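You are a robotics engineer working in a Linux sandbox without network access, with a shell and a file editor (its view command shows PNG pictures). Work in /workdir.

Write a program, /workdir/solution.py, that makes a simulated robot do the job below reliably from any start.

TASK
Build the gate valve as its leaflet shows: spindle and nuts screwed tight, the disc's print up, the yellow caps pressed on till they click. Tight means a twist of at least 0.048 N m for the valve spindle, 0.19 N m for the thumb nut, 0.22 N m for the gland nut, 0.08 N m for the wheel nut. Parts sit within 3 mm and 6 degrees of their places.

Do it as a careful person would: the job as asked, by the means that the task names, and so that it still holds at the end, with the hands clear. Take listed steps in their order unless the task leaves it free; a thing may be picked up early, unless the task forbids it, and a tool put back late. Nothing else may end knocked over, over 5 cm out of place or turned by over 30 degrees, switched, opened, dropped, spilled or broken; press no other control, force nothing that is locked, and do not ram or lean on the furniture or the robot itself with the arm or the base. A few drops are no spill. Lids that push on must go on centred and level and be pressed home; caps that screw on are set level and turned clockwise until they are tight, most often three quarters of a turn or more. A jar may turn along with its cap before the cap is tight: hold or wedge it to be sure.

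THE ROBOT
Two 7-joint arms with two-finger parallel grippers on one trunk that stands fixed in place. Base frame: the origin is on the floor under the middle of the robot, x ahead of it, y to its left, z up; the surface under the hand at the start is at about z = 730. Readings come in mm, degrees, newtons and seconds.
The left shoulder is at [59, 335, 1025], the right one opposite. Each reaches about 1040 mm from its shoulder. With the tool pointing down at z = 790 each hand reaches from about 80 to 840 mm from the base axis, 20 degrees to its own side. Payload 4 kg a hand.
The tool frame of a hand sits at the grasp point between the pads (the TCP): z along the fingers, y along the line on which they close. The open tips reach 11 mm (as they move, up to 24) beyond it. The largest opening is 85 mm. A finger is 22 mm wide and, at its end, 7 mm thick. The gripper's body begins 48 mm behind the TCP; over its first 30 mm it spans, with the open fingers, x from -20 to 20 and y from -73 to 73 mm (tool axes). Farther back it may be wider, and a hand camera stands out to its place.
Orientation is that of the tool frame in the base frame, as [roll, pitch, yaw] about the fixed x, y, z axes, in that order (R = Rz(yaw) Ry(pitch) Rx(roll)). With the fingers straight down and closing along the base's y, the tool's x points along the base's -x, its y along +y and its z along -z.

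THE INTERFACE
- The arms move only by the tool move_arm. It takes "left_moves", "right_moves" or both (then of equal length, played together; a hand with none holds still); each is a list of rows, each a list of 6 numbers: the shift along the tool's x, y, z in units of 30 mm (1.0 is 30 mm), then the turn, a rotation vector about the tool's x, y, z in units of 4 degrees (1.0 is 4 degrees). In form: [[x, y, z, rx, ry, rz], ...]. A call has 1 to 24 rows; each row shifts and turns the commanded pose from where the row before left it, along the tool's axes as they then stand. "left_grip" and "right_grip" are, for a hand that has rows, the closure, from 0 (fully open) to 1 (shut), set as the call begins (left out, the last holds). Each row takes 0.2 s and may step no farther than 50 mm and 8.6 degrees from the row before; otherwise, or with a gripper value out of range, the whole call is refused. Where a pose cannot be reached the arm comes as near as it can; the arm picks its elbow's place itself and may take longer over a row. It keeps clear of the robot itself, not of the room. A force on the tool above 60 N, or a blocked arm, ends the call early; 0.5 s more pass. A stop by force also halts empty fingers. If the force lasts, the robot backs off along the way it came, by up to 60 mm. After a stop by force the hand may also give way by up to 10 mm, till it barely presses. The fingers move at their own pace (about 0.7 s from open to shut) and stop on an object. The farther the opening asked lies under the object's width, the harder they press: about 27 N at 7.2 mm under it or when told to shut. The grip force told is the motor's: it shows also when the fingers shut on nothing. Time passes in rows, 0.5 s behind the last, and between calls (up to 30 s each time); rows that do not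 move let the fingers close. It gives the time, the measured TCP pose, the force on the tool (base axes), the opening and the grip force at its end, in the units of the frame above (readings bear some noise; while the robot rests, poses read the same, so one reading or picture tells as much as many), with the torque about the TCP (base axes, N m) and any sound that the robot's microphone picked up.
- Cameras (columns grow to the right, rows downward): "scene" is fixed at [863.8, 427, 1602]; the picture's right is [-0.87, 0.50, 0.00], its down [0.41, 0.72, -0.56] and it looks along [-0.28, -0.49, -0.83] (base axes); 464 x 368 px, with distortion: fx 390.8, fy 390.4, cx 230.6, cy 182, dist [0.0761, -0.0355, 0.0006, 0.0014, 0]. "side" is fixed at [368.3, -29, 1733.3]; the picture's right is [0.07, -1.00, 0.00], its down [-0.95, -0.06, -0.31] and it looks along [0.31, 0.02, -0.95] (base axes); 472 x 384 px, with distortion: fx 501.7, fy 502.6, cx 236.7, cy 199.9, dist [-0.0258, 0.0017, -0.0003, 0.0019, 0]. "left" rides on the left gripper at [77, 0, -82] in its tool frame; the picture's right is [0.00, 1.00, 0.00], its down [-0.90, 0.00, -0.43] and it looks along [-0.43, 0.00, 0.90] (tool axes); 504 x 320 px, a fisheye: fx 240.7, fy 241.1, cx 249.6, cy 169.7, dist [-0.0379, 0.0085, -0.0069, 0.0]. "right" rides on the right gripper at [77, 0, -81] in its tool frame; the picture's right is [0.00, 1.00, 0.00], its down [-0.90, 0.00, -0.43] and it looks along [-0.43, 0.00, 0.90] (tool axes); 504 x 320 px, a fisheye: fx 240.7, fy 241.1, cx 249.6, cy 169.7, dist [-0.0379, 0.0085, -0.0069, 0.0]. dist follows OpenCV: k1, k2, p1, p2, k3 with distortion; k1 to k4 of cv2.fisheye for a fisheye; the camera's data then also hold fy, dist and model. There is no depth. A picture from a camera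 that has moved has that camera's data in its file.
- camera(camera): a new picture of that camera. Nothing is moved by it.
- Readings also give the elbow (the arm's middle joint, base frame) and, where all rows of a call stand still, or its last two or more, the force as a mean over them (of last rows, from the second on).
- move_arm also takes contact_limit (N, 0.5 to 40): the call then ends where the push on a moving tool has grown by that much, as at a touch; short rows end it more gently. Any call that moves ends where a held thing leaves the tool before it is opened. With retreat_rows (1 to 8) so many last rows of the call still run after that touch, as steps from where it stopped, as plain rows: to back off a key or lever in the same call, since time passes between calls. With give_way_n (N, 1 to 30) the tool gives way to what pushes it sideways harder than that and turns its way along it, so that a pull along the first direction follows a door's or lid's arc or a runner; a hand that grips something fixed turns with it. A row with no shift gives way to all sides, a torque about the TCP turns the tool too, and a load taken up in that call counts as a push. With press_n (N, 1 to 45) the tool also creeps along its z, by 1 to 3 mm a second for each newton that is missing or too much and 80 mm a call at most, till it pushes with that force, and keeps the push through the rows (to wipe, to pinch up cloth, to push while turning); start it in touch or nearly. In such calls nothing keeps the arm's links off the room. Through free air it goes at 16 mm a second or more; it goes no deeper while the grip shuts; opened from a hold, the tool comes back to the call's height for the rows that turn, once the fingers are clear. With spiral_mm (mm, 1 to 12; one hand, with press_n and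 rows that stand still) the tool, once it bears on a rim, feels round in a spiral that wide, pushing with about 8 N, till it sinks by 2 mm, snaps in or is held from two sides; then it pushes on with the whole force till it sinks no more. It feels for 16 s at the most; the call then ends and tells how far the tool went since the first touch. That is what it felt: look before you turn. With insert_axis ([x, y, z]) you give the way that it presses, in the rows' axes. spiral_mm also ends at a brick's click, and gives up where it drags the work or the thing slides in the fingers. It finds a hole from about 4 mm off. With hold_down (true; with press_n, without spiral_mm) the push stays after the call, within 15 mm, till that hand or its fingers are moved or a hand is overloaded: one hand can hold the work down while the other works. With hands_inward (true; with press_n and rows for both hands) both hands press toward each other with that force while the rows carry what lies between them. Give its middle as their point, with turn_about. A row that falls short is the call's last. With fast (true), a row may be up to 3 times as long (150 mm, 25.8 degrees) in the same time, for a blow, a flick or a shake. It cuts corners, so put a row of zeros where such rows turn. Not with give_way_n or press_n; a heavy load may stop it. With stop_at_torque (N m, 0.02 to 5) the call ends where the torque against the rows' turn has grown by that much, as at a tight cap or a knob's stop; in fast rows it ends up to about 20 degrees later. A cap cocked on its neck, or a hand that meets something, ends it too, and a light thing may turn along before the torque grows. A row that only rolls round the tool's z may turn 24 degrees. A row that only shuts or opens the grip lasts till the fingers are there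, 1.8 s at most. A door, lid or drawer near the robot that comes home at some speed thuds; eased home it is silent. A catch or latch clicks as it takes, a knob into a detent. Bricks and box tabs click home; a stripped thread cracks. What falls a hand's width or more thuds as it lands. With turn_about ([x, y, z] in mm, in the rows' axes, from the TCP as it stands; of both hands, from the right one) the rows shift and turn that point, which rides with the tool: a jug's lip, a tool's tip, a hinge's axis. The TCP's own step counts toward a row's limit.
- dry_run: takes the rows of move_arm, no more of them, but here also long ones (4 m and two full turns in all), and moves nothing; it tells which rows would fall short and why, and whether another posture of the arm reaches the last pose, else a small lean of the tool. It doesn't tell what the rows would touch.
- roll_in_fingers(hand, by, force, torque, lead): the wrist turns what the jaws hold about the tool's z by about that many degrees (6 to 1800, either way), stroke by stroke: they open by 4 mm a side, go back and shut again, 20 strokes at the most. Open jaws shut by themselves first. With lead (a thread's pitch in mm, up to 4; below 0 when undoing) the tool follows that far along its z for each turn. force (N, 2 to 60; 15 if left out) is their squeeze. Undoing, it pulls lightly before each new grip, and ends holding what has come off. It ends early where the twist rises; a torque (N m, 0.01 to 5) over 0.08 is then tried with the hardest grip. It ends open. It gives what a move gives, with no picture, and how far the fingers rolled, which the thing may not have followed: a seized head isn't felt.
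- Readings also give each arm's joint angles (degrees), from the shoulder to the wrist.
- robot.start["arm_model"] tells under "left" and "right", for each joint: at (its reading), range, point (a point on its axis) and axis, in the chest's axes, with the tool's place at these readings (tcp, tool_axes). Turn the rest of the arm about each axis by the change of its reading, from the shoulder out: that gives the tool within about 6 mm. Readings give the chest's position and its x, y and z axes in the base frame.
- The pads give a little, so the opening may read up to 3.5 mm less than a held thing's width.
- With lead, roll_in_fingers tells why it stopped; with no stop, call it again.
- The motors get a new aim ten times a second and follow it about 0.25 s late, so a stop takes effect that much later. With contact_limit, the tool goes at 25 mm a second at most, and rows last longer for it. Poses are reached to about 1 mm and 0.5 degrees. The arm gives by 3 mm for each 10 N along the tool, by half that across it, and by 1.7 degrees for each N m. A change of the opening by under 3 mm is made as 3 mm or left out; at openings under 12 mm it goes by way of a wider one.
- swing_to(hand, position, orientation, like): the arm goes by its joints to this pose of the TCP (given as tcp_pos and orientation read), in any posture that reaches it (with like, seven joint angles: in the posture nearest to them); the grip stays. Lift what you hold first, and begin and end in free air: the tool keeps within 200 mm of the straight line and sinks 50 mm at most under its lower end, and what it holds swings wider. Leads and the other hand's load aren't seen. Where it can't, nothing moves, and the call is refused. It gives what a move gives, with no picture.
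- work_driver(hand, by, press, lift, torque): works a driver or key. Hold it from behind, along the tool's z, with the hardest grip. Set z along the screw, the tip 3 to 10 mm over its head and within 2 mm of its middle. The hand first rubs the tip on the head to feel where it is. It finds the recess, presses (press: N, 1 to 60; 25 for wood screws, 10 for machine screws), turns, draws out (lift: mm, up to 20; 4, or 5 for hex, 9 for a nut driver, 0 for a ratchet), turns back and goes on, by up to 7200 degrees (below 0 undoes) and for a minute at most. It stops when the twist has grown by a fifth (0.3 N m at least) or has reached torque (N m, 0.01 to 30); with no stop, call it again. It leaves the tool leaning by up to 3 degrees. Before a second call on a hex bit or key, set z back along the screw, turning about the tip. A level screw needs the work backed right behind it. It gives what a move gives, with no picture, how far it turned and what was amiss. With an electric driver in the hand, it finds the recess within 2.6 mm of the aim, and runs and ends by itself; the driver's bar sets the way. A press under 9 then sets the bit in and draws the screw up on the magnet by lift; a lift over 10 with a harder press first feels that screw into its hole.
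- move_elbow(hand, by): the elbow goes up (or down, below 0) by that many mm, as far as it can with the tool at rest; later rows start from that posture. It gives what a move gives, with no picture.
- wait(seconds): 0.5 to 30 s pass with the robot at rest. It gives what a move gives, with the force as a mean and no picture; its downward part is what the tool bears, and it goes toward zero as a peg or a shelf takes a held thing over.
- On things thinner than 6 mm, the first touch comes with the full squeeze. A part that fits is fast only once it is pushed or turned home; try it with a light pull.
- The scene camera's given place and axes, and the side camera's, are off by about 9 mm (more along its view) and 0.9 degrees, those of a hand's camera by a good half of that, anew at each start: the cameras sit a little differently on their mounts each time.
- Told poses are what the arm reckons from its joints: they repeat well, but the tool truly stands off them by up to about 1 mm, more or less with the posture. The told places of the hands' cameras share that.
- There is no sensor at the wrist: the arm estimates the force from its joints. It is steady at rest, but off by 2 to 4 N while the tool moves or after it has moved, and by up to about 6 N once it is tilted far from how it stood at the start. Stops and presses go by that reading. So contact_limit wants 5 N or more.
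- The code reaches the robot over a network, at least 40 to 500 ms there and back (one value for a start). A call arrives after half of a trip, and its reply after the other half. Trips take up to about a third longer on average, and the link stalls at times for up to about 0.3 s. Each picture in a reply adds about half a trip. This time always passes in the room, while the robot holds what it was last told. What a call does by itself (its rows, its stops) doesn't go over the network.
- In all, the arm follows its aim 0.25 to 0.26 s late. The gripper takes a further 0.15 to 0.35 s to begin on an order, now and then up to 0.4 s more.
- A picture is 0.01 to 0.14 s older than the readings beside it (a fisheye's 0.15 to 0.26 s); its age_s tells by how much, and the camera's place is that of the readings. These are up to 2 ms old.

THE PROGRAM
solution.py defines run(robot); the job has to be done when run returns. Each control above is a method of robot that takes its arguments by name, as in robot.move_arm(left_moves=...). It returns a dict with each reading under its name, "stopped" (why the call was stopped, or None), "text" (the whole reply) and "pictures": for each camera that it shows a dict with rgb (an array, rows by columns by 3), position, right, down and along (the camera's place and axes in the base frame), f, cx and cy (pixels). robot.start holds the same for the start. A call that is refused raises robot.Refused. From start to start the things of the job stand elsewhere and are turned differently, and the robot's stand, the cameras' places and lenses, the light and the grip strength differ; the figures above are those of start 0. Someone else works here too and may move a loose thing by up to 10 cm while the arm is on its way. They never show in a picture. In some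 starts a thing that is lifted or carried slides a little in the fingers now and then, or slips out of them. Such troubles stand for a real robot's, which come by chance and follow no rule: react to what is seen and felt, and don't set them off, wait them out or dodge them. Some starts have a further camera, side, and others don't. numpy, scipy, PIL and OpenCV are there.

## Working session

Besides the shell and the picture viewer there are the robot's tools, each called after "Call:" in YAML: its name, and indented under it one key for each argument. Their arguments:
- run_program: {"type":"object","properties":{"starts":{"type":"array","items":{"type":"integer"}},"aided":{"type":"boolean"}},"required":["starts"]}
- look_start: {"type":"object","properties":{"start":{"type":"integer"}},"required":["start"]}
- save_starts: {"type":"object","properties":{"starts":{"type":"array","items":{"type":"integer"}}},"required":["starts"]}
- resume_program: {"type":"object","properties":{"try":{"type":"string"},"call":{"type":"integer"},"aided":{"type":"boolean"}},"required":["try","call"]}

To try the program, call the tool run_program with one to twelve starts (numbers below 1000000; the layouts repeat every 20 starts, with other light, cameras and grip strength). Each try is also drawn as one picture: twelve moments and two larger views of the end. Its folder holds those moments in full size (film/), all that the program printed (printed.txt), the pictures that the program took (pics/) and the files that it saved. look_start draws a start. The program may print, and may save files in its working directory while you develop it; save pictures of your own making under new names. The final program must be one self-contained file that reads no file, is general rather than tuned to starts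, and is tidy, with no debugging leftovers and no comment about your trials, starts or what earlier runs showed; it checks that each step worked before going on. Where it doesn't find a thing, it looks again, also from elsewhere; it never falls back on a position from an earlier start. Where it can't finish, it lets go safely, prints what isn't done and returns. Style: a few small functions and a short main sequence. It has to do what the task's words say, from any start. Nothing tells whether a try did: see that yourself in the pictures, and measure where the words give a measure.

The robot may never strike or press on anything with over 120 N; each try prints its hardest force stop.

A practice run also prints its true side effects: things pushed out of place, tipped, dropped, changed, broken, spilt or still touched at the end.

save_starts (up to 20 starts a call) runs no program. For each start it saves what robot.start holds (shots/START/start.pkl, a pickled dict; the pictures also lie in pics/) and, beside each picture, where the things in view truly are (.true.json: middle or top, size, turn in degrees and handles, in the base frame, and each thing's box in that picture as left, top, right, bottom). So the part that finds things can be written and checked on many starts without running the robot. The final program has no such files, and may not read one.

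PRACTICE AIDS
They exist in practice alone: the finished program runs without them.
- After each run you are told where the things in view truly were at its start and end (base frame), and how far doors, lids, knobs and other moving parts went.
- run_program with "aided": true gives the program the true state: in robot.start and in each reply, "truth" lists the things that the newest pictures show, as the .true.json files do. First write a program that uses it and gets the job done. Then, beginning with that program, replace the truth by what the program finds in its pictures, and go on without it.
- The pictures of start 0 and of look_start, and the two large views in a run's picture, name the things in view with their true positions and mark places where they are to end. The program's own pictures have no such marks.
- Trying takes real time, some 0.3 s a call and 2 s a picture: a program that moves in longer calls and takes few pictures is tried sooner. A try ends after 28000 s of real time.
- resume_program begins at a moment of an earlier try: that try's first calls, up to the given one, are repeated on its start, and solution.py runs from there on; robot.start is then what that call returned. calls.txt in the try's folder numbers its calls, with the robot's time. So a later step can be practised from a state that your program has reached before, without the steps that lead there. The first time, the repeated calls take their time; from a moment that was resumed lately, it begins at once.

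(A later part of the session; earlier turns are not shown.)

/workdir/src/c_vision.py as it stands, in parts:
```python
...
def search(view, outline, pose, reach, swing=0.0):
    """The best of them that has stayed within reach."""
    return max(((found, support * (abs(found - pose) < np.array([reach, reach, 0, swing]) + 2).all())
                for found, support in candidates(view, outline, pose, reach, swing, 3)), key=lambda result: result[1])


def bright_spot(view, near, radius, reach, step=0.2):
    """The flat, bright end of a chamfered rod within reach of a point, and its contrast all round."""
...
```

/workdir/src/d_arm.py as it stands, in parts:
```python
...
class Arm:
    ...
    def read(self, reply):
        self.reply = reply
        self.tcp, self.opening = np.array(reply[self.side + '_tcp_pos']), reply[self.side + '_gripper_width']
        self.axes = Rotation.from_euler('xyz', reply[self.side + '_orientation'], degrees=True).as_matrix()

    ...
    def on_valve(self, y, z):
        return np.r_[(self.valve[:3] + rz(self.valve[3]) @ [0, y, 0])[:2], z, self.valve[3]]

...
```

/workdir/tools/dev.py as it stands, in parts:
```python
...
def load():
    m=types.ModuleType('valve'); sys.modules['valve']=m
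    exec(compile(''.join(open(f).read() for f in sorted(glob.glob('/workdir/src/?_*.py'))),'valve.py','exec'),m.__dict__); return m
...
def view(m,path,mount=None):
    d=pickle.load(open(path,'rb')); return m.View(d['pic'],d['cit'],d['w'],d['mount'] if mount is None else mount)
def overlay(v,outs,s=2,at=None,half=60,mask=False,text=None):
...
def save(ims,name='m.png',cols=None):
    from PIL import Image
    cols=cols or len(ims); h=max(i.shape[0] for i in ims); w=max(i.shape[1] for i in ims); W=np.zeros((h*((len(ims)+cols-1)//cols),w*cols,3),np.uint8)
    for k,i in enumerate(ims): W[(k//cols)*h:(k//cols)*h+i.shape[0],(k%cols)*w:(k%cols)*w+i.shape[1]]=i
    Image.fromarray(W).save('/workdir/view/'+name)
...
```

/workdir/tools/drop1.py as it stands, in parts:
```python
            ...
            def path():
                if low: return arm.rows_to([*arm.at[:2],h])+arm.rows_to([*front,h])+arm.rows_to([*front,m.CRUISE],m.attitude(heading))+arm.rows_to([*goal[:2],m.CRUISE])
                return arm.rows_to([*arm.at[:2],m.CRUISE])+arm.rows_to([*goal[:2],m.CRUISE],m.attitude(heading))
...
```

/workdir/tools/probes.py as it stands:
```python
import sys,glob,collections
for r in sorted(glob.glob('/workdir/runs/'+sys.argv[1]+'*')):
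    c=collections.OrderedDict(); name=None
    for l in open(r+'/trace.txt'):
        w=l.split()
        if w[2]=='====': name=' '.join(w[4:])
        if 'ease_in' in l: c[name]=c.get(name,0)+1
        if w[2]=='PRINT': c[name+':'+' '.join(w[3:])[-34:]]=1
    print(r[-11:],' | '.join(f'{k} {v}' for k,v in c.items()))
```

```bash
cd /workdir; awk '/==== 4 bonnet/,/==== 5/' runs/041_start67/trace.txt | cut -c1-120 | grep "ease_in" | head -46; ls runs/041_start67/film; sed -n 236,262p runs/041_start67/log.txt | cut -c1-260; grep -h "see_in_hand bonnet" runs/041_start*/trace.txt
```

```text
#255 t560 lower ease_in z849.7 (+6.1) xy[ 1.29 -0.08] F[-4.  -0.9  4.7]
#259 t567 lower ease_in z849.7 (+6.1) xy[ 1.49 -0.56] F[-3.7  0.8  5.2]
#263 t573 lower ease_in z849.7 (+6.1) xy[ 1.84 -0.48] F[-3.1  1.6  3.9]
#267 t580 lower ease_in z849.7 (+6.0) xy[ 1.06 -0.24] F[-1.8  1.8  4.5]
#271 t586 lower ease_in z849.4 (+5.8) xy[1.85 0.09] F[-2.6 -0.1  4.9]
#275 t593 lower ease_in z849.6 (+5.9) xy[ 1.4  -0.33] F[-2.6  0.3  4.9]
#278 t597 lower ease_in z849.6 (+5.9) xy[ 1.7  -0.85] F[-2.9 -1.5  4.2]
#282 t604 lower ease_in z849.5 (+5.8) xy[ 1.39 -1.3 ] F[-2.6  0.1  5.3]
#286 t611 lower ease_in z849.7 (+6.1) xy[ 2.11 -0.85] F[-1.9  0.1  5.6]
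#290 t617 lower ease_in z849.6 (+5.9) xy[ 1.43 -0.9 ] F[-2.  -0.3  5.8]
#294 t624 lower ease_in z849.5 (+5.8) xy[ 2.13 -0.64] F[-3.6  0.2  5.2]
#298 t630 lower ease_in z849.5 (+5.8) xy[ 1.63 -0.12] F[-2.4 -0.1  5.4]
#302 t637 lower ease_in z849.7 (+6.0) xy[ 1.23 -0.72] F[-3.4 -0.2  5.5]
#306 t644 lower ease_in z849.7 (+6.1) xy[ 0.6  -0.91] F[-0.2  0.  -1.1] STOP
#310 t650 lower ease_in z849.5 (+5.9) xy[ 1.39 -1.14] F[-3.4  0.6  5.3]
#314 t657 lower ease_in z849.6 (+6.0) xy[ 1.03 -0.05] F[-2.1  0.3  5.2]
#318 t664 lower ease_in z849.7 (+6.1) xy[ 1.92 -0.16] F[-2.  -0.1  4.1]
#322 t671 lower ease_in z849.8 (+6.2) xy[ 1.94 -1.19] F[-2.  -1.1  4.9]
#326 t678 lower ease_in z849.5 (+5.9) xy[1.47 0.19] F[-3.2 -0.1  4.7]
#330 t685 lower ease_in z849.5 (+5.9) xy[ 1.86 -0.49] F[-3.5  0.6  4.7]
#334 t692 lower ease_in z849.7 (+6.0) xy[ 0.99 -1.35] F[-2.4 -0.2  5.4]
#338 t698 lower ease_in z849.5 (+5.8) xy[ 1.84 -1.16] F[-3.7 -0.1  5.3]
#388 t801 lower ease_in z849.2 (+5.3) xy[ 0.12 -0.54] F[-1.3 -3.5  3.4]
#391 t806 lower ease_in z849.0 (+5.1) xy[ 0.42 -0.65] F[-1.  -2.8  4.2]
#395 t813 lower ease_in z848.9 (+5.0) xy[ 0.71 -0.33] F[-2.  -0.3  5.8]
#399 t820 lower ease_in z849.2 (+5.3) xy[ 1.1 -0.4] F[-2.7  0.2  4.5]
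#403 t827 lower ease_in z849.0 (+5.1) xy[ 0.7  -0.85] F[-3.7  0.2  4.1]
#407 t835 lower ease_in z848.9 (+5.0) xy[ 0.14 -0.19] F[-2.4  0.5  3.3]
#411 t843 lower ease_in z848.9 (+5.0) xy[0.64 0.1 ] F[-2.2 -0.4  4.1]
#414 t848 lower ease_in z849.1 (+5.2) xy[ 0.74 -0.57] F[-1.3 -2.5  2.4]
#417 t852 lower ease_in z849.3 (+5.4) xy[ 1.47 -0.66] F[-0.9 -2.1  0.4]
#421 t860 lower ease_in z849.1 (+5.2) xy[0.82 0.28] F[-2.6  0.3  5.4]
#425 t866 lower ease_in z849.0 (+5.1) xy[1.44 0.65] F[-1.6 -0.2  4.2]
#428 t871 lower ease_in z849.0 (+5.1) xy[1.37 0.13] F[ 0.3 -1.1  2.1]
#432 t879 lower ease_in z849.2 (+5.3) xy[-0.01 -0.03] F[-2.7 -0.2  4.4]
#436 t886 lower ease_in z849.4 (+5.4) xy[ 1.78 -0.29] F[-2.6  0.7  3.7]
#439 t890 lower ease_in z849.3 (+5.3) xy[ 1.61 -1.05] F[-2.7 -0.2  2.6]
#443 t898 lower ease_in z849.1 (+5.2) xy[0.28 0.54] F[-1.9 -0.8  4.6]
#446 t902 lower ease_in z849.3 (+5.4) xy[ 1.88 -0.48] F[-1.4 -0.6  1.5]
#449 t906 lower ease_in z849.2 (+5.3) xy[ 1.36 -0.36] F[-3.1 -0.1 -0.2]
#453 t914 lower ease_in z849.3 (+5.4) xy[ 1.36 -0.4 ] F[-2.3  1.2  4.5]
#457 t922 lower ease_in z849.3 (+5.3) xy[ 1.17 -1.01] F[-0.8 -0.5 -1.4] STOP
#461 t930 lower ease_in z849.2 (+5.3) xy[0.6  0.01] F[-2.8  0.6  4.7]
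#465 t936 lower ease_in z849.3 (+5.3) xy[ 1.72 -0.14] F[-2.8  0.9  3.9]
#517 t1040 lower ease_in z847.9 (+5.1) xy[0.86 0.61] F[-0.4 -0.7  2.8]
#521 t1048 lower ease_in z849.1 (+6.3) xy[ 0.54 -0.23] F[-0.9  0.2  4.7]
00_0s.png
01_80s.png
02_133s.png
03_278s.png
04_539s.png
05_822s.png
06_1017s.png
07_1396s.png
08_1914s.png
09_2482s.png
10_2757s.png
11_3110s.png
236 t524.4 move_arm left 4 {} p 560.1 46.4 821.6 o 179.9 -38.0 -15.2 F -2.9 0.5 -6.5 T -0.07 -0.17 0.19 w 25.6 g 23.8 q 54 41 25 118 7 -11 -32
237 t525.8 move_arm left 3 {} p 632.0 36.6 865.7 o 179.8 -37.9 -15.2 F -4.0 0.3 -5.3 T 0.20 -0.29 0.27 w 25.6 g 23.6 q 43 39 17 103 11 3 -28
238 camera left
239 t528.8 move_arm left 8 {} p 731.1 -17.3 1063.3 o -179.8 -34.6 -26.1 F -4.0 0.1 -6.3 T 0.05 -0.33 0.24 w 25.6 g 23.8 q 28 39 0 56 1 50 -2
240 t530.7 swing_to left 0 {} p 731.4 -17.2 1061.9 o -179.7 -34.4 -26.1 F -2.6 0.0 -4.2 T 0.22 0.14 0.36 w 25.6 g 23.9 q 37 40 20 57 -17 51 8
241 t532.9 move_arm left 3 {} p 731.3 -17.4 1011.0 o 179.9 -34.7 -25.9 F -2.3 0.3 -5.2 T 0.05 -0.11 0.17 w 25.6 g 23.8 q 37 41 19 64 -18 42 9
242 t533.8 move_arm left 1 {} p 731.3 -16.6 1004.5 o 179.9 -34.7 -25.9 F -2.6 0.0 -5.1 T 0.17 -0.10 0.22 w 25.6 g 23.3 q 37 42 18 65 -18 41 10
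243 t534.8 move_arm left 1 {} p 730.8 -17.5 1005.6 o 179.9 -34.6 -25.9 F -2.6 0.4 -6.0 T 0.13 -0.19 0.20 w 25.6 g 24.2 q 37 41 19 65 -18 41 10
244 t537.2 move_arm left 8 {'contact_limit': 9} p 731.1 -17.2 997.6 o 179.9 -34.6 -25.8 F -2.7 -0.7 -4.1 T 0.55 0.04 0.30 w 25.6 g 24.0 q 37 42 18 66 -18 40 10
245 t539.3 move_arm left 7 {'contact_limit': 9} p 730.8 -18.4 978.8 o 179.9 -34.6 -25.8 F -1.7 -0.5 -4.1 T 0.47 0.11 0.23 w 25.6 g 23.5 q 36 43 18 67 -19 38 10
246 t540.3 move_arm left 1 {} p 732.1 -16.6 979.1 o 179.9 -34.7 -25.8 F -1.6 -1.3 -5.2 T 0.45 -0.06 0.39 w 25.6 g 23.8 q 36 43 18 67 -19 38 10
247 t542.9 move_arm left 9 {'contact_limit': 9} p 731.2 -16.3 971.1 o -180.0 -34.6 -25.9 F -1.7 -0.8 -4.1 T 0.33 -0.10 0.33 w 25.6 g 23.3 q 36 43 17 68 -19 36 11
248 t546.6 move_arm left 15 {'contact_limit': 9} p 734.0 -18.1 927.7 o 179.9 -34.6 -25.8 F -3.2 -0.4 -3.2 T 0.39 -0.04 0.38 w 25.6 g 23.4 q 36 46 15 71 -20 31 12
249 t547.6 move_arm left 1 {} p 733.6 -17.3 927.7 o 179.9 -34.6 -25.8 F -2.9 -0.6 -3.4 T 0.45 -0.08 0.37 w 25.6 g 23.6 q 35 46 15 71 -20 30 12
250 t550.1 move_arm left 9 {'contact_limit': 9} p 733.6 -17.1 926.9 o -179.9 -35.0 -25.7 F -1.8 -2.3 -0.3 T 0.43 -0.11 0.53 w 25.6 g 23.9 q 36 46 16 72 -20 30 12 stopped in row 9 (left hand): the force on the tool changed by as much as was asked; the commanded
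251 t553.0 move_arm left 8 {'contact_limit': 9} p 734.0 -17.9 926.2 o -179.6 -35.6 -25.4 F -1.4 -2.0 1.2 T 0.33 -0.05 0.41 w 25.6 g 23.8 q 36 46 16 72 -19 28 11 stopped in row 8 (left hand): the force on the tool changed by as much as was asked; the commanded 
252 t554.1 move_arm left 1 {} p 732.9 -17.3 927.5 o -179.8 -34.5 -27.4 F -2.3 -1.1 -5.2 T 0.46 -0.17 0.26 w 25.2 g 23.6 q 34 46 14 71 -19 30 14
253 t555.1 move_arm left 1 {} p 733.8 -16.9 928.8 o 179.9 -34.9 -27.7 F -3.0 -1.0 -6.1 T 0.30 -0.26 0.42 w 24.8 g 23.7 q 34 45 13 71 -20 30 14
254 t557.7 move_arm left 8 {'contact_limit': 9} p 734.3 -17.6 927.8 o -180.0 -35.5 -27.7 F -2.7 -1.5 -0.8 T 0.21 -0.47 0.37 w 24.8 g 24.1 q 34 45 13 72 -20 29 14 stopped in row 8 (left hand): the force on the tool changed by as much as was asked; the commanded
255 t559.7 move_arm left 6 {'contact_limit': 9} p 734.6 -17.6 927.8 o 180.0 -35.2 -27.7 F -4.0 -0.9 4.7 T 0.21 -0.37 0.42 w 24.8 g 24.1 q 34 46 13 72 -20 30 14
256 t560.7 move_arm left 1 {} p 733.4 -18.1 927.9 o -179.8 -34.6 -24.2 F -2.6 -0.2 -3.2 T 0.23 -0.21 0.00 w 24.8 g 23.7 q 37 46 17 71 -19 31 9
257 t561.7 move_arm left 1 {} p 733.6 -17.9 928.2 o 180.0 -35.0 -23.6 F -2.3 -0.3 -5.4 T 0.25 -0.19 0.19 w 24.8 g 23.7 q 37 46 18 71 -19 30 8
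258 t564.6 move_arm left 8 {'contact_limit': 9} p 734.1 -18.4 927.8 o -179.9 -35.5 -23.6 F -1.9 -0.2 -0.3 T 0.16 -0.17 0.16 w 24.8 g 23.7 q 37 46 17 72 -19 29 8 stopped in row 8 (left hand): the force on the tool changed by as much as was asked; the commanded 
259 t566.6 move_arm left 6 {'contact_limit': 9} p 734.6 -18.4 927.8 o 179.9 -35.2 -23.5 F -3.7 0.8 5.2 T 0.05 -0.15 0.08 w 24.8 g 23.8 q 37 46 17 72 -19 30 8
260 t567.6 move_arm left 1 {} p 732.8 -17.5 927.5 o -180.0 -34.9 -29.8 F -1.4 -1.0 -3.0 T 0.30 -0.20 0.35 w 24.8 g 24.0 q 32 45 11 72 -19 30 17
261 t568.7 move_arm left 1 {} p 735.2 -18.1 929.0 o 179.9 -34.8 -29.7 F -1.5 -0.5 -7.0 T 0.26 -0.17 0.26 w 24.8 g 23.5 q 32 46 11 71 -19 31 17
262 t571.3 move_arm left 8 {'contact_limit': 9} p 734.8 -17.6 927.7 o -180.0 -35.1 -29.8 F -1.3 0.2 -3.0 T 0.00 -0.15 0.17 w 24.8 g 23.3 q 32 45 11 71 -19 30 17 stopped in row 8 (left hand): the force on the tool changed by as much as was asked; the commanded 
#231 t515 see_in_hand bonnet lean37.9 heading-26.9
#238 t526 see_in_hand bonnet lean34.7 heading-25.8
#372 t769 see_in_hand bonnet lean33.7 heading-25.7
#500 t1005 see_in_hand bonnet lean33.6 heading-25.4
#631 t1246 see_in_hand bonnet lean36.1 heading-26.0
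#231 t474 see_in_hand bonnet lean37.3 heading-26.7
#231 t483 see_in_hand bonnet lean38.2 heading-26.7
#231 t478 see_in_hand bonnet lean38.0 heading-26.9
#246 t514 see_in_hand bonnet lean37.8 heading-26.2
#247 t550 see_in_hand bonnet lean37.5 heading-27.1
#238 t476 see_in_hand bonnet lean37.8 heading-27.0
#328 t700 see_in_hand bonnet lean37.8 heading-27.5
#264 t638 see_in_hand bonnet lean37.9 heading-26.6
#231 t466 see_in_hand bonnet lean38.0 heading-26.7
```

```bash
cd /workdir; python3 tools/probes.py 041; for r in 040 039; do python3 tools/probes.py $r; done
```

```text
041_start66 bonnet 2
041_start67 gasket 2 | bonnet 66 | bonnet:onnet does not go on; trying again 1
041_start68 disc 4 | wheel nut 4
041_start69 washer 1 7 | washer 2 4 | disc 7
041_start70 
041_start71 handwheel 3
041_start72 wedge:d out of the fingers; trying again 1 | washer 2 4 | handwheel:ight arm was stopped; trying again 1 | handwheel:ndwheel slipped out of the fingers 1 | disc: not as it should be; trying again 1 | disc:or the disc is not as it should be 1 | disc: disc the disc could not be put on 1
041_start73 gasket 2 | thumb nut 1:ssed the thumb nut 1; trying again 1 | gland 4
041_start74 gasket 3 | gasket:d nut, handwheel, disc, wheel nut. 1
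041_start75 gasket 22 | gasket:asket does not go on; trying again 1
041_start76 gasket:is not on both studs; trying again 1
041_start77 thumb nut 2:d out of the fingers; trying again 1
/039_start0 
/039_start1 
039_start10 
039_start14 
/039_start3 
/039_start5 
/039_start7 
/039_start8 Traceback (most recent call last):
  File "/workdir/tools/probes.py", line 4, in <module>
    for l in open(r+'/trace.txt'):
             ~~~~^^^^^^^^^^^^^^^^
FileNotFoundError: [Errno 2] No such file or directory: '/workdir/runs/040_start45/trace.txt'
```

```bash
cd /workdir; cat > /tmp/q.py <<'E'
import sys; sys.path.insert(0,'/workdir/tools')
import dev,numpy as np
from PIL import Image
m=dev.load()
ims=[]
for r,n in (('67',231),('67',238),('67',372),('66',231)):
    v=dev.view(m,f'runs/041_start{r}/v{n:04d}.pkl'); ims.append(dev.overlay(v,[],s=2))
dev.save(ims,cols=2)
for f in ('04_539s','05_822s','06_1017s'): print(Image.open(f'runs/041_start67/film/{f}.png').size)
E
python3 /tmp/q.py; grep -h "g [0-9]" runs/041_start*/log.txt | head -0; for s in 66 67 68 69 70 71 72 73 74 75 76 77; do n=$(grep "fetch bonnet" runs/041_start$s/trace.txt | head -1 | cut -d' ' -f1 | tr -d '#'); [ -n "$n" ] && echo $s $(grep "^$n " runs/041_start$s/log.txt | cut -c1-140); done
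```

```text
(640, 400)
(640, 400)
(640, 400)
66 229 t513.3 move_arm left 4 {} p 579.8 17.7 821.4 o -179.9 -37.9 -15.9 F 2.8 -0.2 -6.4 T -0.19 0.22 0.13 w 25.6 g 22.8 q 53 42 23 111 3 -6 -2
67 236 t524.4 move_arm left 4 {} p 560.1 46.4 821.6 o 179.9 -38.0 -15.2 F -2.9 0.5 -6.5 T -0.07 -0.17 0.19 w 25.6 g 23.8 q 54 41 25 118 7 -11 -
68 229 t473.1 move_arm left 4 {} p 560.5 24.0 821.6 o 179.8 -37.8 -29.0 F -2.3 -0.1 -5.7 T 0.15 -0.23 0.11 w 25.6 g 44.1 q 37 39 7 116 9 -13 -1
69 229 t481.8 move_arm left 4 {} p 565.2 22.3 821.9 o 180.0 -37.8 3.5 F 0.2 2.1 -7.3 T -0.36 -0.07 -0.30 w 25.7 g 32.5 q 72 48 41 107 -2 7 -50
70 229 t476.6 move_arm left 4 {} p 561.6 52.8 821.0 o -179.9 -37.8 -14.2 F 0.5 -1.1 -7.9 T 0.13 0.17 0.07 w 25.7 g 28.8 q 52 40 23 118 -0 -11 -
71 244 t513.1 move_arm left 4 {} p 611.3 40.5 820.8 o -179.9 -37.9 -21.5 F 1.7 -3.6 -4.8 T 0.40 0.44 0.13 w 25.6 g 39.7 q 36 42 8 109 -8 -8 -2
72 245 t548.9 move_arm left 4 {} p 583.4 68.8 821.8 o 179.8 -37.9 -42.4 F 0.1 -0.8 -8.1 T 0.17 -0.14 -0.05 w 25.5 g 25.2 q 0 44 -27 114 -11 -9
73 236 t475.4 move_arm left 4 {} p 616.7 28.4 819.7 o -179.9 -37.9 -19.1 F 0.7 0.4 -6.8 T 0.08 0.08 -0.01 w 25.6 g 28.3 q 42 43 14 107 -3 -6 -1
75 326 t699.1 move_arm left 4 {} p 558.6 19.4 820.2 o -180.0 -37.6 -32.6 F -0.1 0.0 -8.9 T -0.15 -0.26 -0.12 w 25.6 g 34.0 q 30 39 -2 116 -3 -1
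76 262 t636.8 move_arm left 4 {} p 584.0 52.6 820.4 o 179.9 -38.0 -39.6 F -1.9 -1.8 -7.7 T 0.16 0.04 0.06 w 25.7 g 37.2 q 8 42 -21 114 -7 -10 2
77 229 t464.4 move_arm left 4 {} p 626.1 16.1 821.5 o -179.9 -37.8 -22.6 F 1.5 0.3 -6.3 T 0.08 0.11 -0.22 w 25.6 g 45.0 q 38 44 9 104 -0 -4 -10
```

View /workdir/view/m.png

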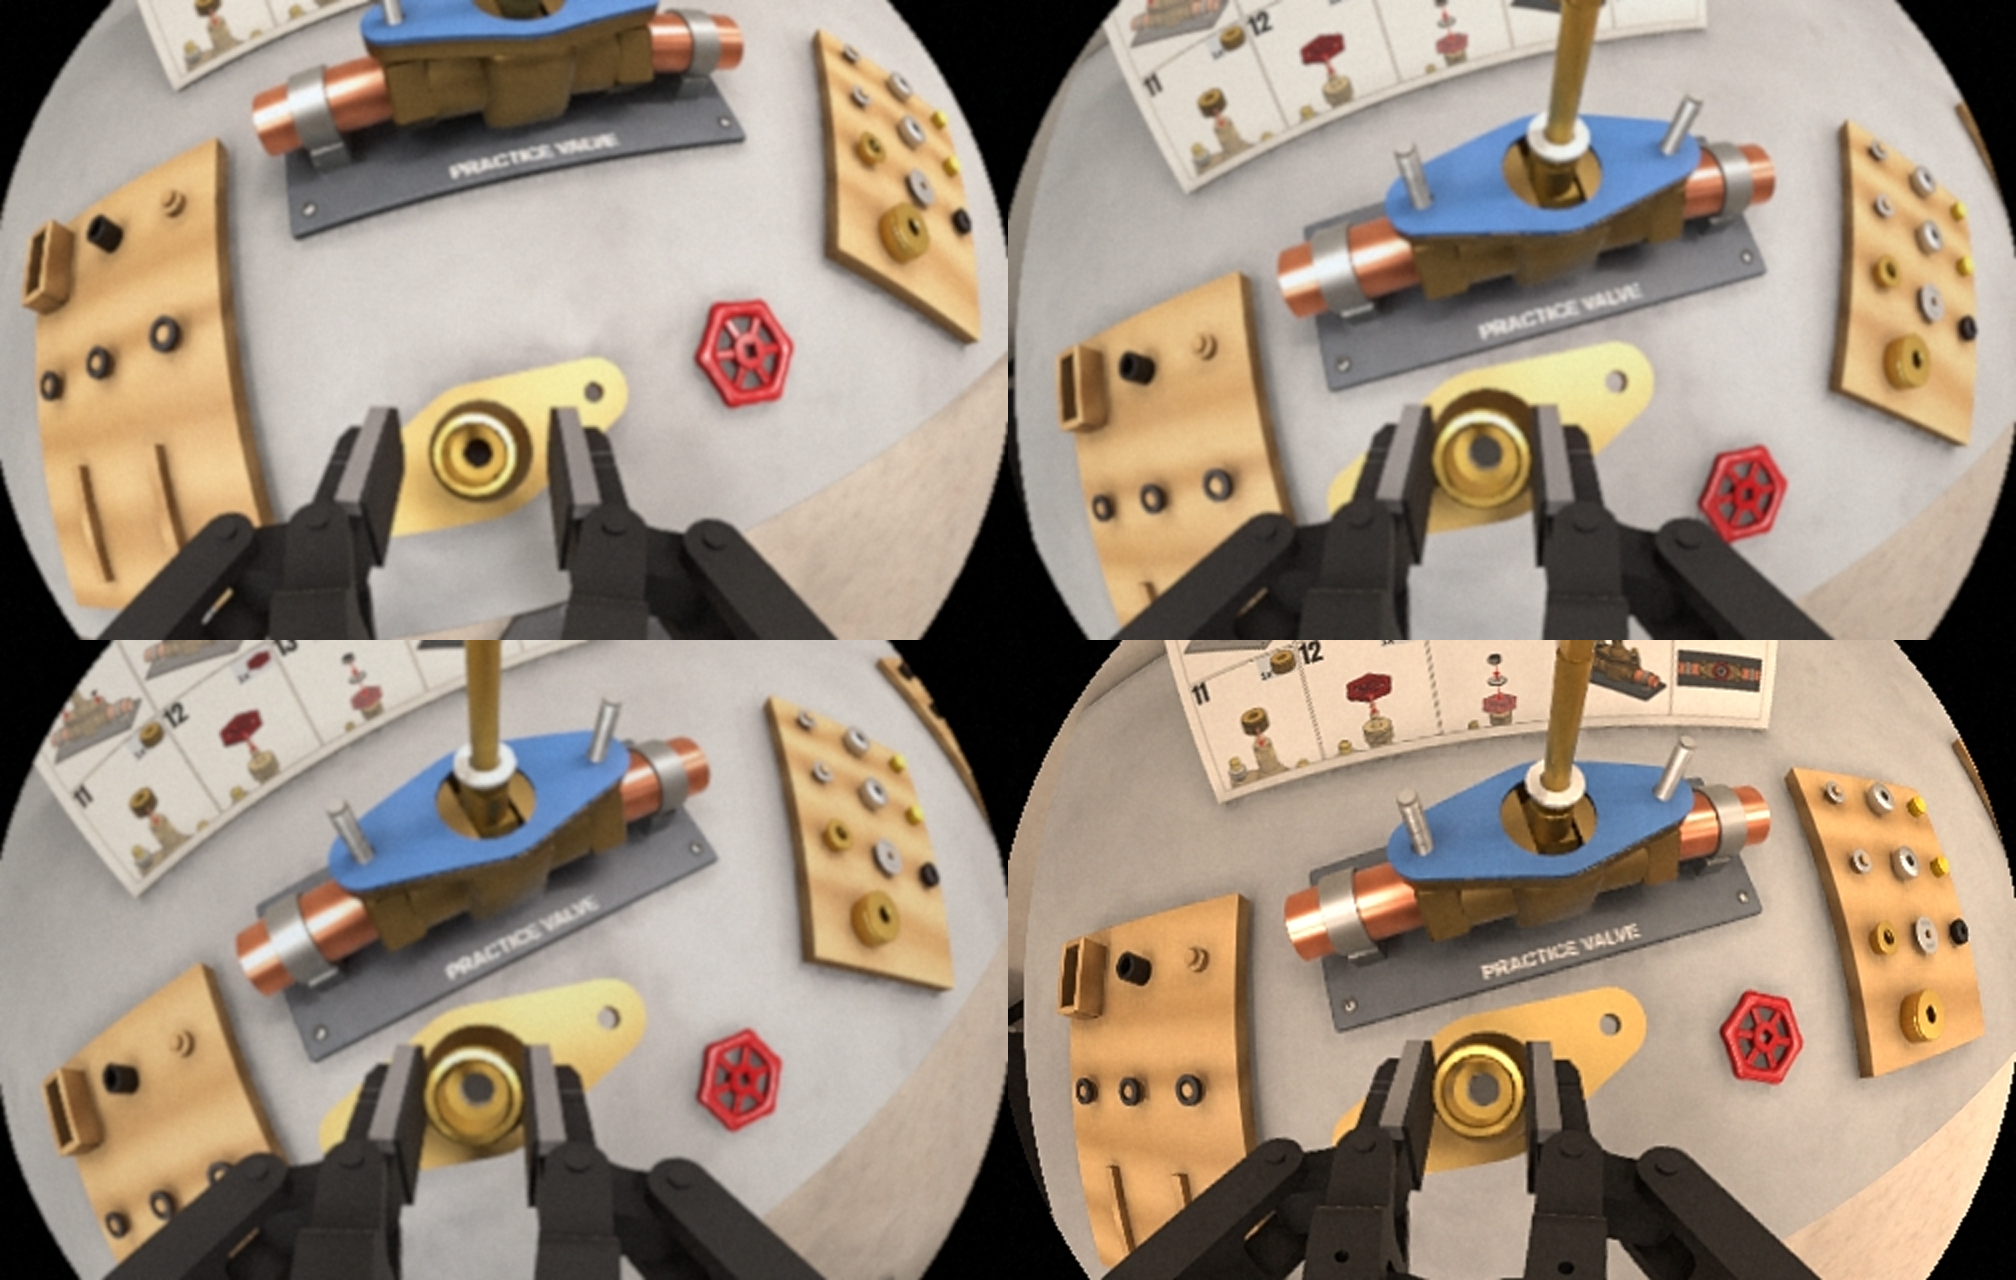

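View /workdir/runs/041_start67/film/05_822s.png

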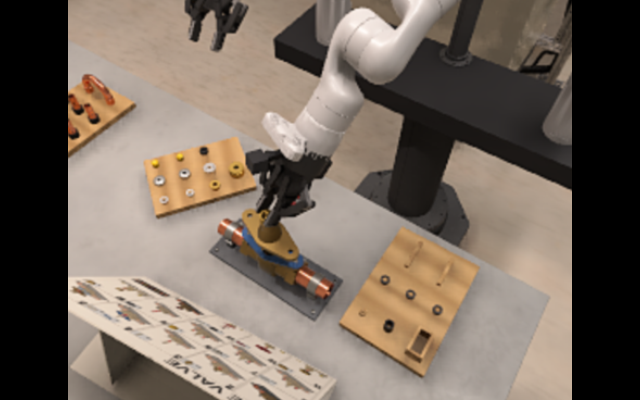

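```bash
cd /workdir; for x in "69 5 7" "69 17 18" "68 17 19" "72 6 7" "73 14 15" "73 2 3" "67 2 3" "66 4 5"; do set -- $x; echo "=== $1"; awk "/==== $2 /,/==== $3 /" runs/041_start$1/trace.txt | grep -v "place \|touch" | cut -c1-120; done; grep -h calibrate runs/041_start69/trace.txt runs/041_start68/trace.txt runs/041_start75/trace.txt runs/041_start74/trace.txt
```

```text
=== 69
#247 t512 ==== 5 washer 1
#254 t526 bright_spot v254 d[0.4 0.6] c95
#259 t534 search approach v259 d[-0.83 -0.08  0.    0.  ] s1.00
#264 t542 fetch washer 1 w18.0 h20 point[-6.53  0.   20.77] later-18
#266 t543 fit v266 d[-0.46  0.38  0.    0.  ] s0.50
#266 t543 search see_in_hand v266 d[0.4  0.68 0.   0.  ] s0.62
#272 t553 lower descend z846.5 (+5.5) xy[0.14 0.17] F[-2.5  0.9  6.9]
#275 t558 lower ease_in z846.5 (+4.5) xy[0.91 0.06] F[-2.9  0.7  7.2]
#278 t562 lower ease_in z846.8 (+4.8) xy[0.71 0.03] F[-1.5  0.7  8.1]
#281 t566 lower ease_in z846.8 (+4.8) xy[ 0.91 -0.06] F[-1.   0.9  6.5]
#284 t569 lower ease_in z846.8 (+4.9) xy[ 0.95 -0.15] F[-0.9  0.5  6.7]
#287 t573 lower ease_in z846.4 (+4.5) xy[0.43 1.12] F[-1.5  0.9  6.1]
#290 t577 lower ease_in z846.4 (+4.5) xy[-0.38  0.48] F[-1.3  0.7  6.9]
#293 t581 lower ease_in z841.2 (-0.8) xy[ 0.74 -0.85] F[3.2 2.7 2.1]
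#294 t582 lower descend z841.1 (+0.1) xy[ 0.81 -0.64] F[1.8 1.8 2.6]
#295 t584 lower descend z828.9 (+0.9) xy[ 0.61 -0.84] F[ 2.5 -0.3  2.2]
#298 t586 search check_seat v298 d[-1.   -0.11  0.    0.  ] s0.88
#298 t586 ==== 6 washer 2
#302 t592 bright_spot v302 d[0.4 0.6] c97
#307 t600 search approach v307 d[-0.74 -0.05  0.    0.  ] s1.00
#312 t608 fetch washer 2 w18.0 h20 point[-7.55 -0.   20.88] later45
#314 t611 fit v314 d[-0.48  0.38  0.    0.  ] s0.64
#320 t621 lower descend z846.3 (+5.3) xy[0.18 0.19] F[-2.4  2.4  8.4]
#323 t625 lower ease_in z847.2 (+5.4) xy[0.88 0.59] F[-4.   1.3  5.6]
#326 t628 lower ease_in z847.2 (+5.4) xy[0.83 0.59] F[-4.   1.1  7.3]
#329 t632 lower ease_in z846.3 (+4.5) xy[ 0.84 -0.26] F[-3.5 -0.3  7.1]
#332 t636 lower ease_in z841.7 (-0.1) xy[0.44 0.07] F[-0.7  1.6  0.7]
#333 t637 lower descend z842.0 (+1.0) xy[0.56 0.11] F[-0.7  1.6  0.8]
#334 t639 lower descend z828.5 (+0.5) xy[ 0.64 -0.03] F[0.2 1.5 2.9]
#337 t641 search check_seat v337 d[-0.37 -1.15  0.    0.  ] s0.83
#337 t641 ==== 7 thumb nut 1
=== 69
#882 t1920 ==== 17 disc
#886 t1924 bright_spot v886 d[0.2 0.2] c85
#891 t1933 search approach v891 d[-0.48 -0.21  0.    0.  ] s1.00
#896 t1940 fetch disc w28.1 h20 point[-6.57  0.   20.24] later20
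#898 t1942 fit v898 d[-0.29  0.49  0.    0.  ] s0.84
#904 t1952 lower descend z922.4 (+3.4) xy[0.31 0.28] F[-0.7 -0.4  4.8]
#907 t1956 lower ease_in z922.3 (+4.4) xy[0.44 0.49] F[-1.9 -1.   5. ]
#910 t1959 lower ease_in z922.5 (+4.6) xy[ 0.77 -0.01] F[-1.  -0.4  5.6]
#913 t1963 lower ease_in z922.4 (+4.5) xy[0.9 0.7] F[-2.4  0.3  6.3]
#916 t1967 lower ease_in z922.3 (+4.4) xy[0.94 0.49] F[-0.6  0.4  4.1]
#919 t1970 lower ease_in z922.3 (+4.4) xy[0.74 0.33] F[-2.1  0.1  5.1]
#922 t1976 lower ease_in z922.4 (+4.5) xy[ 0.77 -0.83] F[-1.8 -0.1  3.8]
#925 t1979 lower ease_in z917.6 (-0.3) xy[-0.29  0.09] F[-0.8  2.1  0.9]
#926 t1980 lower descend z918.6 (-0.4) xy[0.01 0.09] F[-1.1  2.   0.5]
#927 t1982 lower descend z914.4 (+0.9) xy[0.63 0.12] F[-0.8  2.3  3.7]
#930 t1984 search check_seat v930 d[-0.77 -0.38  0.    0.  ] s0.98
#930 t1984 ==== 18 wheel nut
=== 68
#829 t1866 ==== 17 disc
#833 t1870 bright_spot v833 d[0. 0.] c77
#838 t1878 search approach v838 d[ 0.16 -0.74  0.    0.  ] s1.00
#843 t1885 fetch disc w27.9 h20 point[-7.04 -0.   20.41] later20
#845 t1887 fit v845 d[-0.16  0.48  0.    0.  ] s0.91
#851 t1898 lower descend z922.7 (+3.7) xy[0.63 0.45] F[ 0.6 -1.2  5.9]
#854 t1902 lower ease_in z922.9 (+4.7) xy[-0.58  0.29] F[-2.  -1.   7.6]
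#857 t1905 lower ease_in z923.9 (+5.7) xy[0.55 0.46] F[-1.3 -1.6  8. ]
#860 t1909 lower ease_in z923.1 (+4.9) xy[0.53 0.35] F[-0.2 -2.1  7.3]
#863 t1913 lower ease_in z918.5 (+0.3) xy[ 0.29 -0.35] F[1.1 0.3 2.3]
#864 t1914 lower descend z919.0 (-0.0) xy[ 0.39 -0.25] F[1.2 0.3 2.2]
#865 t1915 lower descend z914.3 (+0.8) xy[ 0.8  -0.16] F[ 1.1 -0.1  3.3]
#868 t1917 search check_seat v868 d[ 0.73 -0.75  0.    0.  ] s1.00
#868 t1917 ==== 18 wheel nut
#872 t1923 bright_spot v872 d[0.2 0. ] c14
#877 t1932 search approach v877 d[ 0.14 -0.42  0.    0.  ] s1.00
#882 t1939 fetch wheel nut w19.6 h45 point[-12.03   0.    27.53] later90
#884 t1941 fit v884 d[-0.7   0.32  0.    0.  ] s0.83
#890 t1951 lower descend z922.8 (+3.8) xy[0.28 0.12] F[-0.9  0.2  7.3]
#893 t1955 lower ease_in z923.0 (+4.7) xy[-0.54  0.22] F[-3.8 -1.1  9.7]
#896 t1959 lower ease_in z923.9 (+5.6) xy[0.33 0.24] F[-1.1  1.1  9.8]
#899 t1962 lower ease_in z922.7 (+4.4) xy[ 0.24 -0.76] F[-1.6  0.1  8.5]
#902 t1966 lower ease_in z916.9 (-1.4) xy[-0.52 -0.98] F[1.3 2.6 9.1]
#903 t1967 lower descend z916.9 (-2.1) xy[-0.62 -0.92] F[1.1 2.5 9.5]
#904 t1968 lower descend z916.9 (+1.9) xy[-0.59 -0.93] F[ 0.2  1.2 14. ]
=== 72
#292 t631 ==== 6 washer 2
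#296 t637 bright_spot v296 d[-0.2  0. ] c94
#301 t646 search approach v301 d[ 0.55 -0.56  0.    0.  ] s1.00
#306 t654 fetch washer 2 w18.0 h20 point[-6.92  0.   20.35] later45
#308 t656 fit v308 d[-0.67  0.78  0.    0.  ] s0.85
#315 t670 lower descend z846.9 (+5.9) xy[0.33 0.16] F[-4.3 -2.   4. ]
#318 t674 lower ease_in z847.7 (+5.3) xy[0.4 0.1] F[-4.7 -1.2  4.5]
#321 t678 lower ease_in z847.8 (+5.4) xy[0.85 0.66] F[-1.6 -1.   5.3]
#324 t682 lower ease_in z846.8 (+4.4) xy[ 0.45 -0.  ] F[-4.2 -2.4  3.9]
#327 t686 lower ease_in z843.2 (+0.8) xy[0.48 0.21] F[-1.7 -0.9 -1.4]
#328 t687 lower descend z841.1 (+0.1) xy[0.48 0.21] F[-0.4 -0.4 -0.4]
#329 t690 lower descend z828.6 (+0.6) xy[ 0.31 -0.27] F[-0.2 -1.  -1.2]
#332 t693 search check_seat v332 d[-0.16  0.17  0.    0.  ] s0.88
#332 t693 ==== 7 thumb nut 1
=== 73
#718 t1531 ==== 14 gland
#725 t1543 bright_spot v725 d[-0.6  0.2] c86
#730 t1551 search approach v730 d[-0.53 -0.97  0.    0.  ] s1.00
#735 t1558 fetch gland w22.0 h45 point[-13.88  -0.    29.88] later20
#737 t1560 fit v737 d[ 0.28 -0.07  0.    0.  ] s0.92
#743 t1570 lower descend z918.7 (-0.3) xy[0.4  0.38] F[-1.6 -1.6  0. ]
#744 t1574 lower descend z875.1 (+7.1) xy[0.45 0.91] F[-4.3 -2.4  6.7]
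#747 t1578 lower ease_in z875.2 (+4.6) xy[-0.27  0.39] F[-6.9 -2.1  4.1]
#750 t1582 lower ease_in z875.4 (+4.8) xy[ 0.41 -0.03] F[-5.  -2.7  2.7]
#753 t1587 lower ease_in z874.8 (+4.2) xy[0.86 0.19] F[-3.4 -3.   4.4]
#756 t1591 lower ease_in z870.4 (-0.2) xy[0.76 0.44] F[0.  0.2 0.5]
#757 t1592 lower descend z869.6 (+1.6) xy[0.81 0.4 ] F[1.3 1.3 2. ]
#760 t1594 search check_seat v760 d[-1.18 -0.81  0.    0.  ] s0.67
#760 t1594 ==== 15 gland nut
=== 73
#138 t317 ==== 2 gasket
#142 t326 bright_spot v142 d[-0.2 -0.6] c50
#147 t338 search approach v147 d[-0.45  0.7   0.   -0.03] s1.00
#152 t345 fetch gasket w58.0 h-83 point[-6.97  0.   16.36] later-90
#154 t347 fit v154 d[-1.28 -0.24  0.    0.  ] s0.87
#154 t347 search see_in_hand v154 d[-0.96 -0.24  0.   -0.57] s0.86
#154 t347 fit v154 d[-0.24 -0.28 -0.65  0.35] s0.92
#154 t347 see_in_hand gasket lean38.0 heading-89.8
#160 t361 lower descend z846.0 (+5.0) xy[-0.29  0.32] F[-2.1  0.9  4.3]
#163 t365 lower ease_in z846.3 (+4.8) xy[0.23 0.52] F[-0.1  1.3  5.5]
#166 t368 lower ease_in z843.0 (+1.5) xy[-0.62  0.51] F[-4.6  2.9  0.6]
#167 t369 lower descend z842.2 (+1.2) xy[-0.79  0.51] F[-4.3  2.7  0.8]
#168 t370 lower descend z837.7 (+1.7) xy[-0.46  0.41] F[-3.   2.2  0.7]
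#169 t370 fit v169 d[-0.15  0.92  0.   -1.2 ] s0.60
#172 t373 search check_seat v172 d[-1.35  0.75  0.    0.11] s0.93
#172 t373 ==== 3 thrust washer
=== 67
#138 t347 ==== 2 gasket
#142 t358 bright_spot v142 d[0. 0.] c30
#147 t372 search approach v147 d[-0.09  0.31  0.   -0.19] s1.00
#152 t381 fetch gasket w58.0 h-89 point[-7.14  0.   16.  ] later-90
#154 t384 fit v154 d[-1.11  0.43  0.    0.  ] s0.74
#154 t384 search see_in_hand v154 d[-1.13  0.47  0.    0.01] s0.71
#154 t384 fit v154 d[ 0.12 -0.41 -0.97 -0.1 ] s0.85
#154 t384 see_in_hand gasket lean38.0 heading-89.9
#160 t398 lower descend z845.3 (+4.3) xy[-0.03 -0.16] F[-2.   0.7  5.6]
#163 t402 lower ease_in z845.6 (+4.9) xy[-0.29 -0.19] F[-3.3  1.3  6. ]
#166 t407 lower ease_in z841.4 (+0.7) xy[-0.68  0.11] F[-2.5  0.8  0.5]
#167 t408 lower descend z841.2 (+0.2) xy[-0.68  0.11] F[-2.5  0.8  0.5]
#168 t409 lower descend z839.4 (+3.4) xy[-0.25  0.01] F[-3.4  1.4  3.4]
#169 t409 fit v169 d[-0.2   0.74  0.   -0.52] s0.75
#172 t413 search check_seat v172 d[ 0.26  0.57  0.   -0.19] s0.84
#172 t413 ==== 3 thrust washer
=== 66
#200 t464 ==== 4 bonnet
#215 t491 bright_spot v215 d[-2.4  0. ] c79
#224 t506 search approach v224 d[-0.35  0.36  0.    0.17] s0.89
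#229 t513 fetch bonnet w25.6 h-16 point[-42.39  -0.    64.85] later-27
#231 t515 fit v231 d[0.41 0.65 0.   0.  ] s0.93
#231 t515 search see_in_hand v231 d[ 0.5   0.68  0.   -0.14] s0.93
#231 t515 fit v231 d[ 0.   -0.03 -0.1   0.  ] s0.93
#231 t515 search see_in_hand v231 d[-0.1   0.14  0.    0.  ] s0.82
#231 t515 see_in_hand bonnet lean37.9 heading-26.9
#237 t525 lower descend z918.9 (-0.1) xy[ 0.09 -0.02] F[ 3.   0.8 -4.5]
#238 t527 lower descend z900.9 (+0.4) xy[ 0.49 -0.42] F[ 3.8  1.7 -5.4]
#240 t531 lower descend z891.9 (-0.6) xy[0.36 0.28] F[ 3.7 -0.9 -5.5]
#241 t534 lower descend z849.0 (-0.0) xy[0.43 0.58] F[ 1.  -0.5 -5. ]
#244 t540 lower descend z847.6 (+6.6) xy[ 1.77 -0.67] F[ 1.8 -1.7  5.6]
#247 t544 lower ease_in z847.7 (+4.6) xy[ 1.2  -1.33] F[ 1.9 -2.1  1. ]
#250 t550 lower ease_in z842.8 (-0.3) xy[-0.22 -0.29] F[ 2.7  0.3 -4.4]
#251 t551 lower descend z840.6 (-0.4) xy[-0.09 -0.25] F[ 4.  -0.1 -4.9]
#252 t554 lower descend z811.6 (+3.1) xy[ 0.19 -0.9 ] F[ 1.4 -0.2 -0.1]
#255 t557 search check_seat v255 d[ 0.1   0.52  0.   -0.42] s0.91
#255 t557 ==== 5 washer 1
#22 t49 calibrate True mount[ 5.2   7.52  4.83 -0.4  -0.15  0.08] tray[ 668.88 -258.09  748.     -8.34] valve[740.27 -19.53 730.     0.  ]
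#41 t79 calibrate True mount[ 1.04 -0.54 -9.51 -0.58 -0.21 -0.06] tray[692.05 236.39 748.     4.04] valve[741.14 -21.16 730.    -0.03]
#22 t39 calibrate True mount[ 2.19 -2.04  2.08 -0.02  0.18 -0.61] tray[ 669.93 -282.13  748.     -6.44] valve[740.18 -19.55 730.    -0.1 ]
#41 t69 calibrate True mount[ 2.13  4.25 -3.07  0.43  0.17  0.41] tray[669.88 243.49 748.    14.43] valve[739.29 -19.63 730.    -0.03]
#22 t50 calibrate True mount[-0.42  0.02 -7.94  0.06  0.27  0.54] tray[ 666.78 -299.43  748.     10.13] valve[739.89 -19.8  730.     0.08]
#41 t84 calibrate True mount[-9.49 -0.51  4.32  0.04 -0.29 -0.25] tray[677.88 260.1  748.    -1.11] valve[739.2  -20.68 730.     0.03]
#22 t45 calibrate True mount[ 4.71  0.29  0.49 -0.03  0.68  0.39] tray[ 670.22 -292.3   748.    -16.44] valve[740.8  -20.89 730.    -0.13]
#41 t82 calibrate True mount[ 0.55  0.31 -3.53 -0.04 -0.02  0.2 ] tray[643.83 235.81 748.     4.51] valve[740.39 -19.04 730.     0.14]
```

```bash
cd /workdir; cat > /tmp/q.py <<'E'
import sys,re,pickle; sys.path.insert(0,'/workdir/tools')
import dev,numpy as np
m=dev.load()
for s in range(66,78):
    d=f'runs/041_start{s}/'; T=open(d+'trace.txt').read()
    n,arms=pickle.load(open(d+'ck02.pkl','rb')); a=arms['left']
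    for name,nxt,out,z in (('2 gasket','3 thrust',m.BODY,730),('4 bonnet','5 washer',m.GASKET,807.5)):
        if '==== '+name not in T: continue
        seg=T.split('==== '+name)[1].split('==== ')[0]
        for att in seg.split('search see_place ')[1:]:
            v=dev.view(m,d+f'v{int(att.split()[0][1:]):04d}.pkl')
            p,s0=m.search(v,out,a.on_valve(0,z),4)
            q,s1=m.fit([v],out,p,'xyw',(3,2,1.5))
            top=m.BODY[m.BODY[:,2]>50] if out is m.BODY else out
            r,s2=m.fit([v],top,p,'xyw',(3,2,1.5))
            sp=[]
            for y in (-54,54):
                near=np.r_[(r[:3]+m.rz(r[3])@[0,y,0])[:2],846]
                e,c=m.bright_spot(v,near,3.0,2.5); sp.append(f'{e[:2]-near[:2]} c{c:.0f}')
            pr=att.count('ease_in')
            print(s,name,f'yaw all {q[3]-a.valve[3]:+.2f} s{s1:.2f} top {r[3]-a.valve[3]:+.2f} s{s2:.2f} dxy{r[:2]-p[:2]}',*sp,'probes',pr)
E
python3 /tmp/q.py
```

```text
66 2 gasket yaw all -0.05 s0.85 top -0.01 s0.90 dxy[0.01 0.11] [ 0.2 -0.6] c77 [1.2 1. ] c1 probes 0
66 4 bonnet yaw all +0.06 s0.89 top +0.06 s0.89 dxy[-0.01  0.03] [ 0. -1.] c72 [0.  0.2] c1 probes 2
67 2 gasket yaw all -0.16 s0.87 top -0.19 s0.90 dxy[0.04 0.11] [0. 0.] c30 [-0.4 -1.8] c1 probes 2
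67 4 bonnet yaw all +0.44 s0.88 top +0.44 s0.88 dxy[-0.13 -0.01] [-0.8 -0.2] c40 [-1.6  1. ] c0 probes 22
67 4 bonnet yaw all +0.33 s0.96 top +0.33 s0.96 dxy[-0.12 -0.03] [-0.6 -0.4] c44 [-6.4 -6.4] c-0 probes 22
67 4 bonnet yaw all +0.29 s0.94 top +0.29 s0.94 dxy[-0.04  0.32] [-0.6 -0.4] c44 [-2.2  1. ] c1 probes 22
67 4 bonnet yaw all +0.34 s0.93 top +0.34 s0.93 dxy[-0.02 -0.06] [-0.8 -0.4] c40 [-6.4 -6.4] c-0 probes 0
68 2 gasket yaw all -0.10 s0.83 top -0.17 s0.86 dxy[0.08 0.06] [ 0.2 -0.2] c59 [ 1.2 -0.4] c2 probes 0
68 4 bonnet yaw all -0.12 s0.90 top -0.12 s0.90 dxy[ 0.03 -0.  ] [-0.2 -1. ] c58 [-6.4 -6.4] c-0 probes 0
69 2 gasket yaw all +0.06 s0.87 top -0.13 s0.92 dxy[0.01 0.02] [-0.2 -0.6] c50 [1.  1.2] c12 probes 0
69 4 bonnet yaw all +0.84 s0.82 top +0.84 s0.82 dxy[-0.09  0.08] [-0.6 -1.4] c54 [0.2 1.2] c0 probes 0
70 2 gasket yaw all +0.16 s0.81 top +0.12 s0.86 dxy[-0.06  0.06] [-0.2 -0.6] c50 [ 1.  -2.2] c4 probes 0
70 4 bonnet yaw all +0.18 s0.95 top +0.18 s0.95 dxy[-0.05  0.  ] [ 0.4 -0.6] c53 [-0.8 -2. ] c0 probes 0
71 2 gasket yaw all +0.37 s0.85 top +0.26 s0.88 dxy[-0.11  0.01] [-0.2 -0.4] c39 [0.6 0.4] c21 probes 0
71 4 bonnet yaw all +0.86 s0.90 top +0.86 s0.90 dxy[-0.05  0.02] [-1.  -1.6] c39 [-1.2 -0.2] c0 probes 0
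72 2 gasket yaw all +0.20 s0.83 top +0.11 s0.89 dxy[-0.06  0.06] [-0.4 -0.4] c45 [-6.4 -6.4] c-0 probes 0
72 4 bonnet yaw all -0.37 s0.91 top -0.37 s0.91 dxy[ 0.07 -0.07] [-0.2 -1. ] c52 [-6.4 -6.4] c-0 probes 0
73 2 gasket yaw all -0.04 s0.80 top -0.15 s0.83 dxy[0.06 0.07] [-0.2 -0.8] c50 [-6.4 -6.4] c-0 probes 2
73 4 bonnet yaw all +0.29 s0.89 top +0.29 s0.89 dxy[-0.    0.15] [ 0.4 -0.8] c57 [-6.4 -6.4] c-0 probes 0
74 2 gasket yaw all -0.37 s0.70 top -0.44 s0.76 dxy[0.22 0.15] [-0.2 -0.4] c57 [0.8 1. ] c1 probes 3
75 2 gasket yaw all +0.10 s0.84 top +0.10 s0.88 dxy[-0.04  0.02] [-0.2 -0.6] c75 [-6.4 -6.4] c-0 probes 22
75 2 gasket yaw all +0.08 s0.83 top +0.11 s0.86 dxy[-0.05  0.05] [-0.2 -0.4] c64 [-6.4 -6.4] c-0 probes 0
75 4 bonnet yaw all +0.31 s0.83 top +0.31 s0.83 dxy[-0.05  0.03] [-1.2 -0.4] c80 [ 0.8 -2.2] c0 probes 0
76 2 gasket yaw all +0.02 s0.84 top -0.06 s0.89 dxy[0.02 0.06] [ 0.  -0.6] c53 [-6.4 -6.4] c-0 probes 0
76 2 gasket yaw all +0.01 s0.83 top -0.04 s0.91 dxy[0.01 0.05] [ 0.  -0.4] c48 [-6.4 -6.4] c-0 probes 0
76 4 bonnet yaw all +0.36 s0.91 top +0.36 s0.91 dxy[-0.03  0.01] [-0.8 -0.6] c53 [-6.4 -6.4] c-0 probes 0
77 2 gasket yaw all +0.22 s0.69 top +0.34 s0.75 dxy[-0.18  0.1 ] [-0.2  0. ] c48 [-6.4 -6.4] c0 probes 0
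77 4 bonnet yaw all +0.25 s0.81 top +0.25 s0.81 dxy[-0.04 -0.05] [ 0.2 -0.4] c64 [-1.   0.4] c1 probes 0
```

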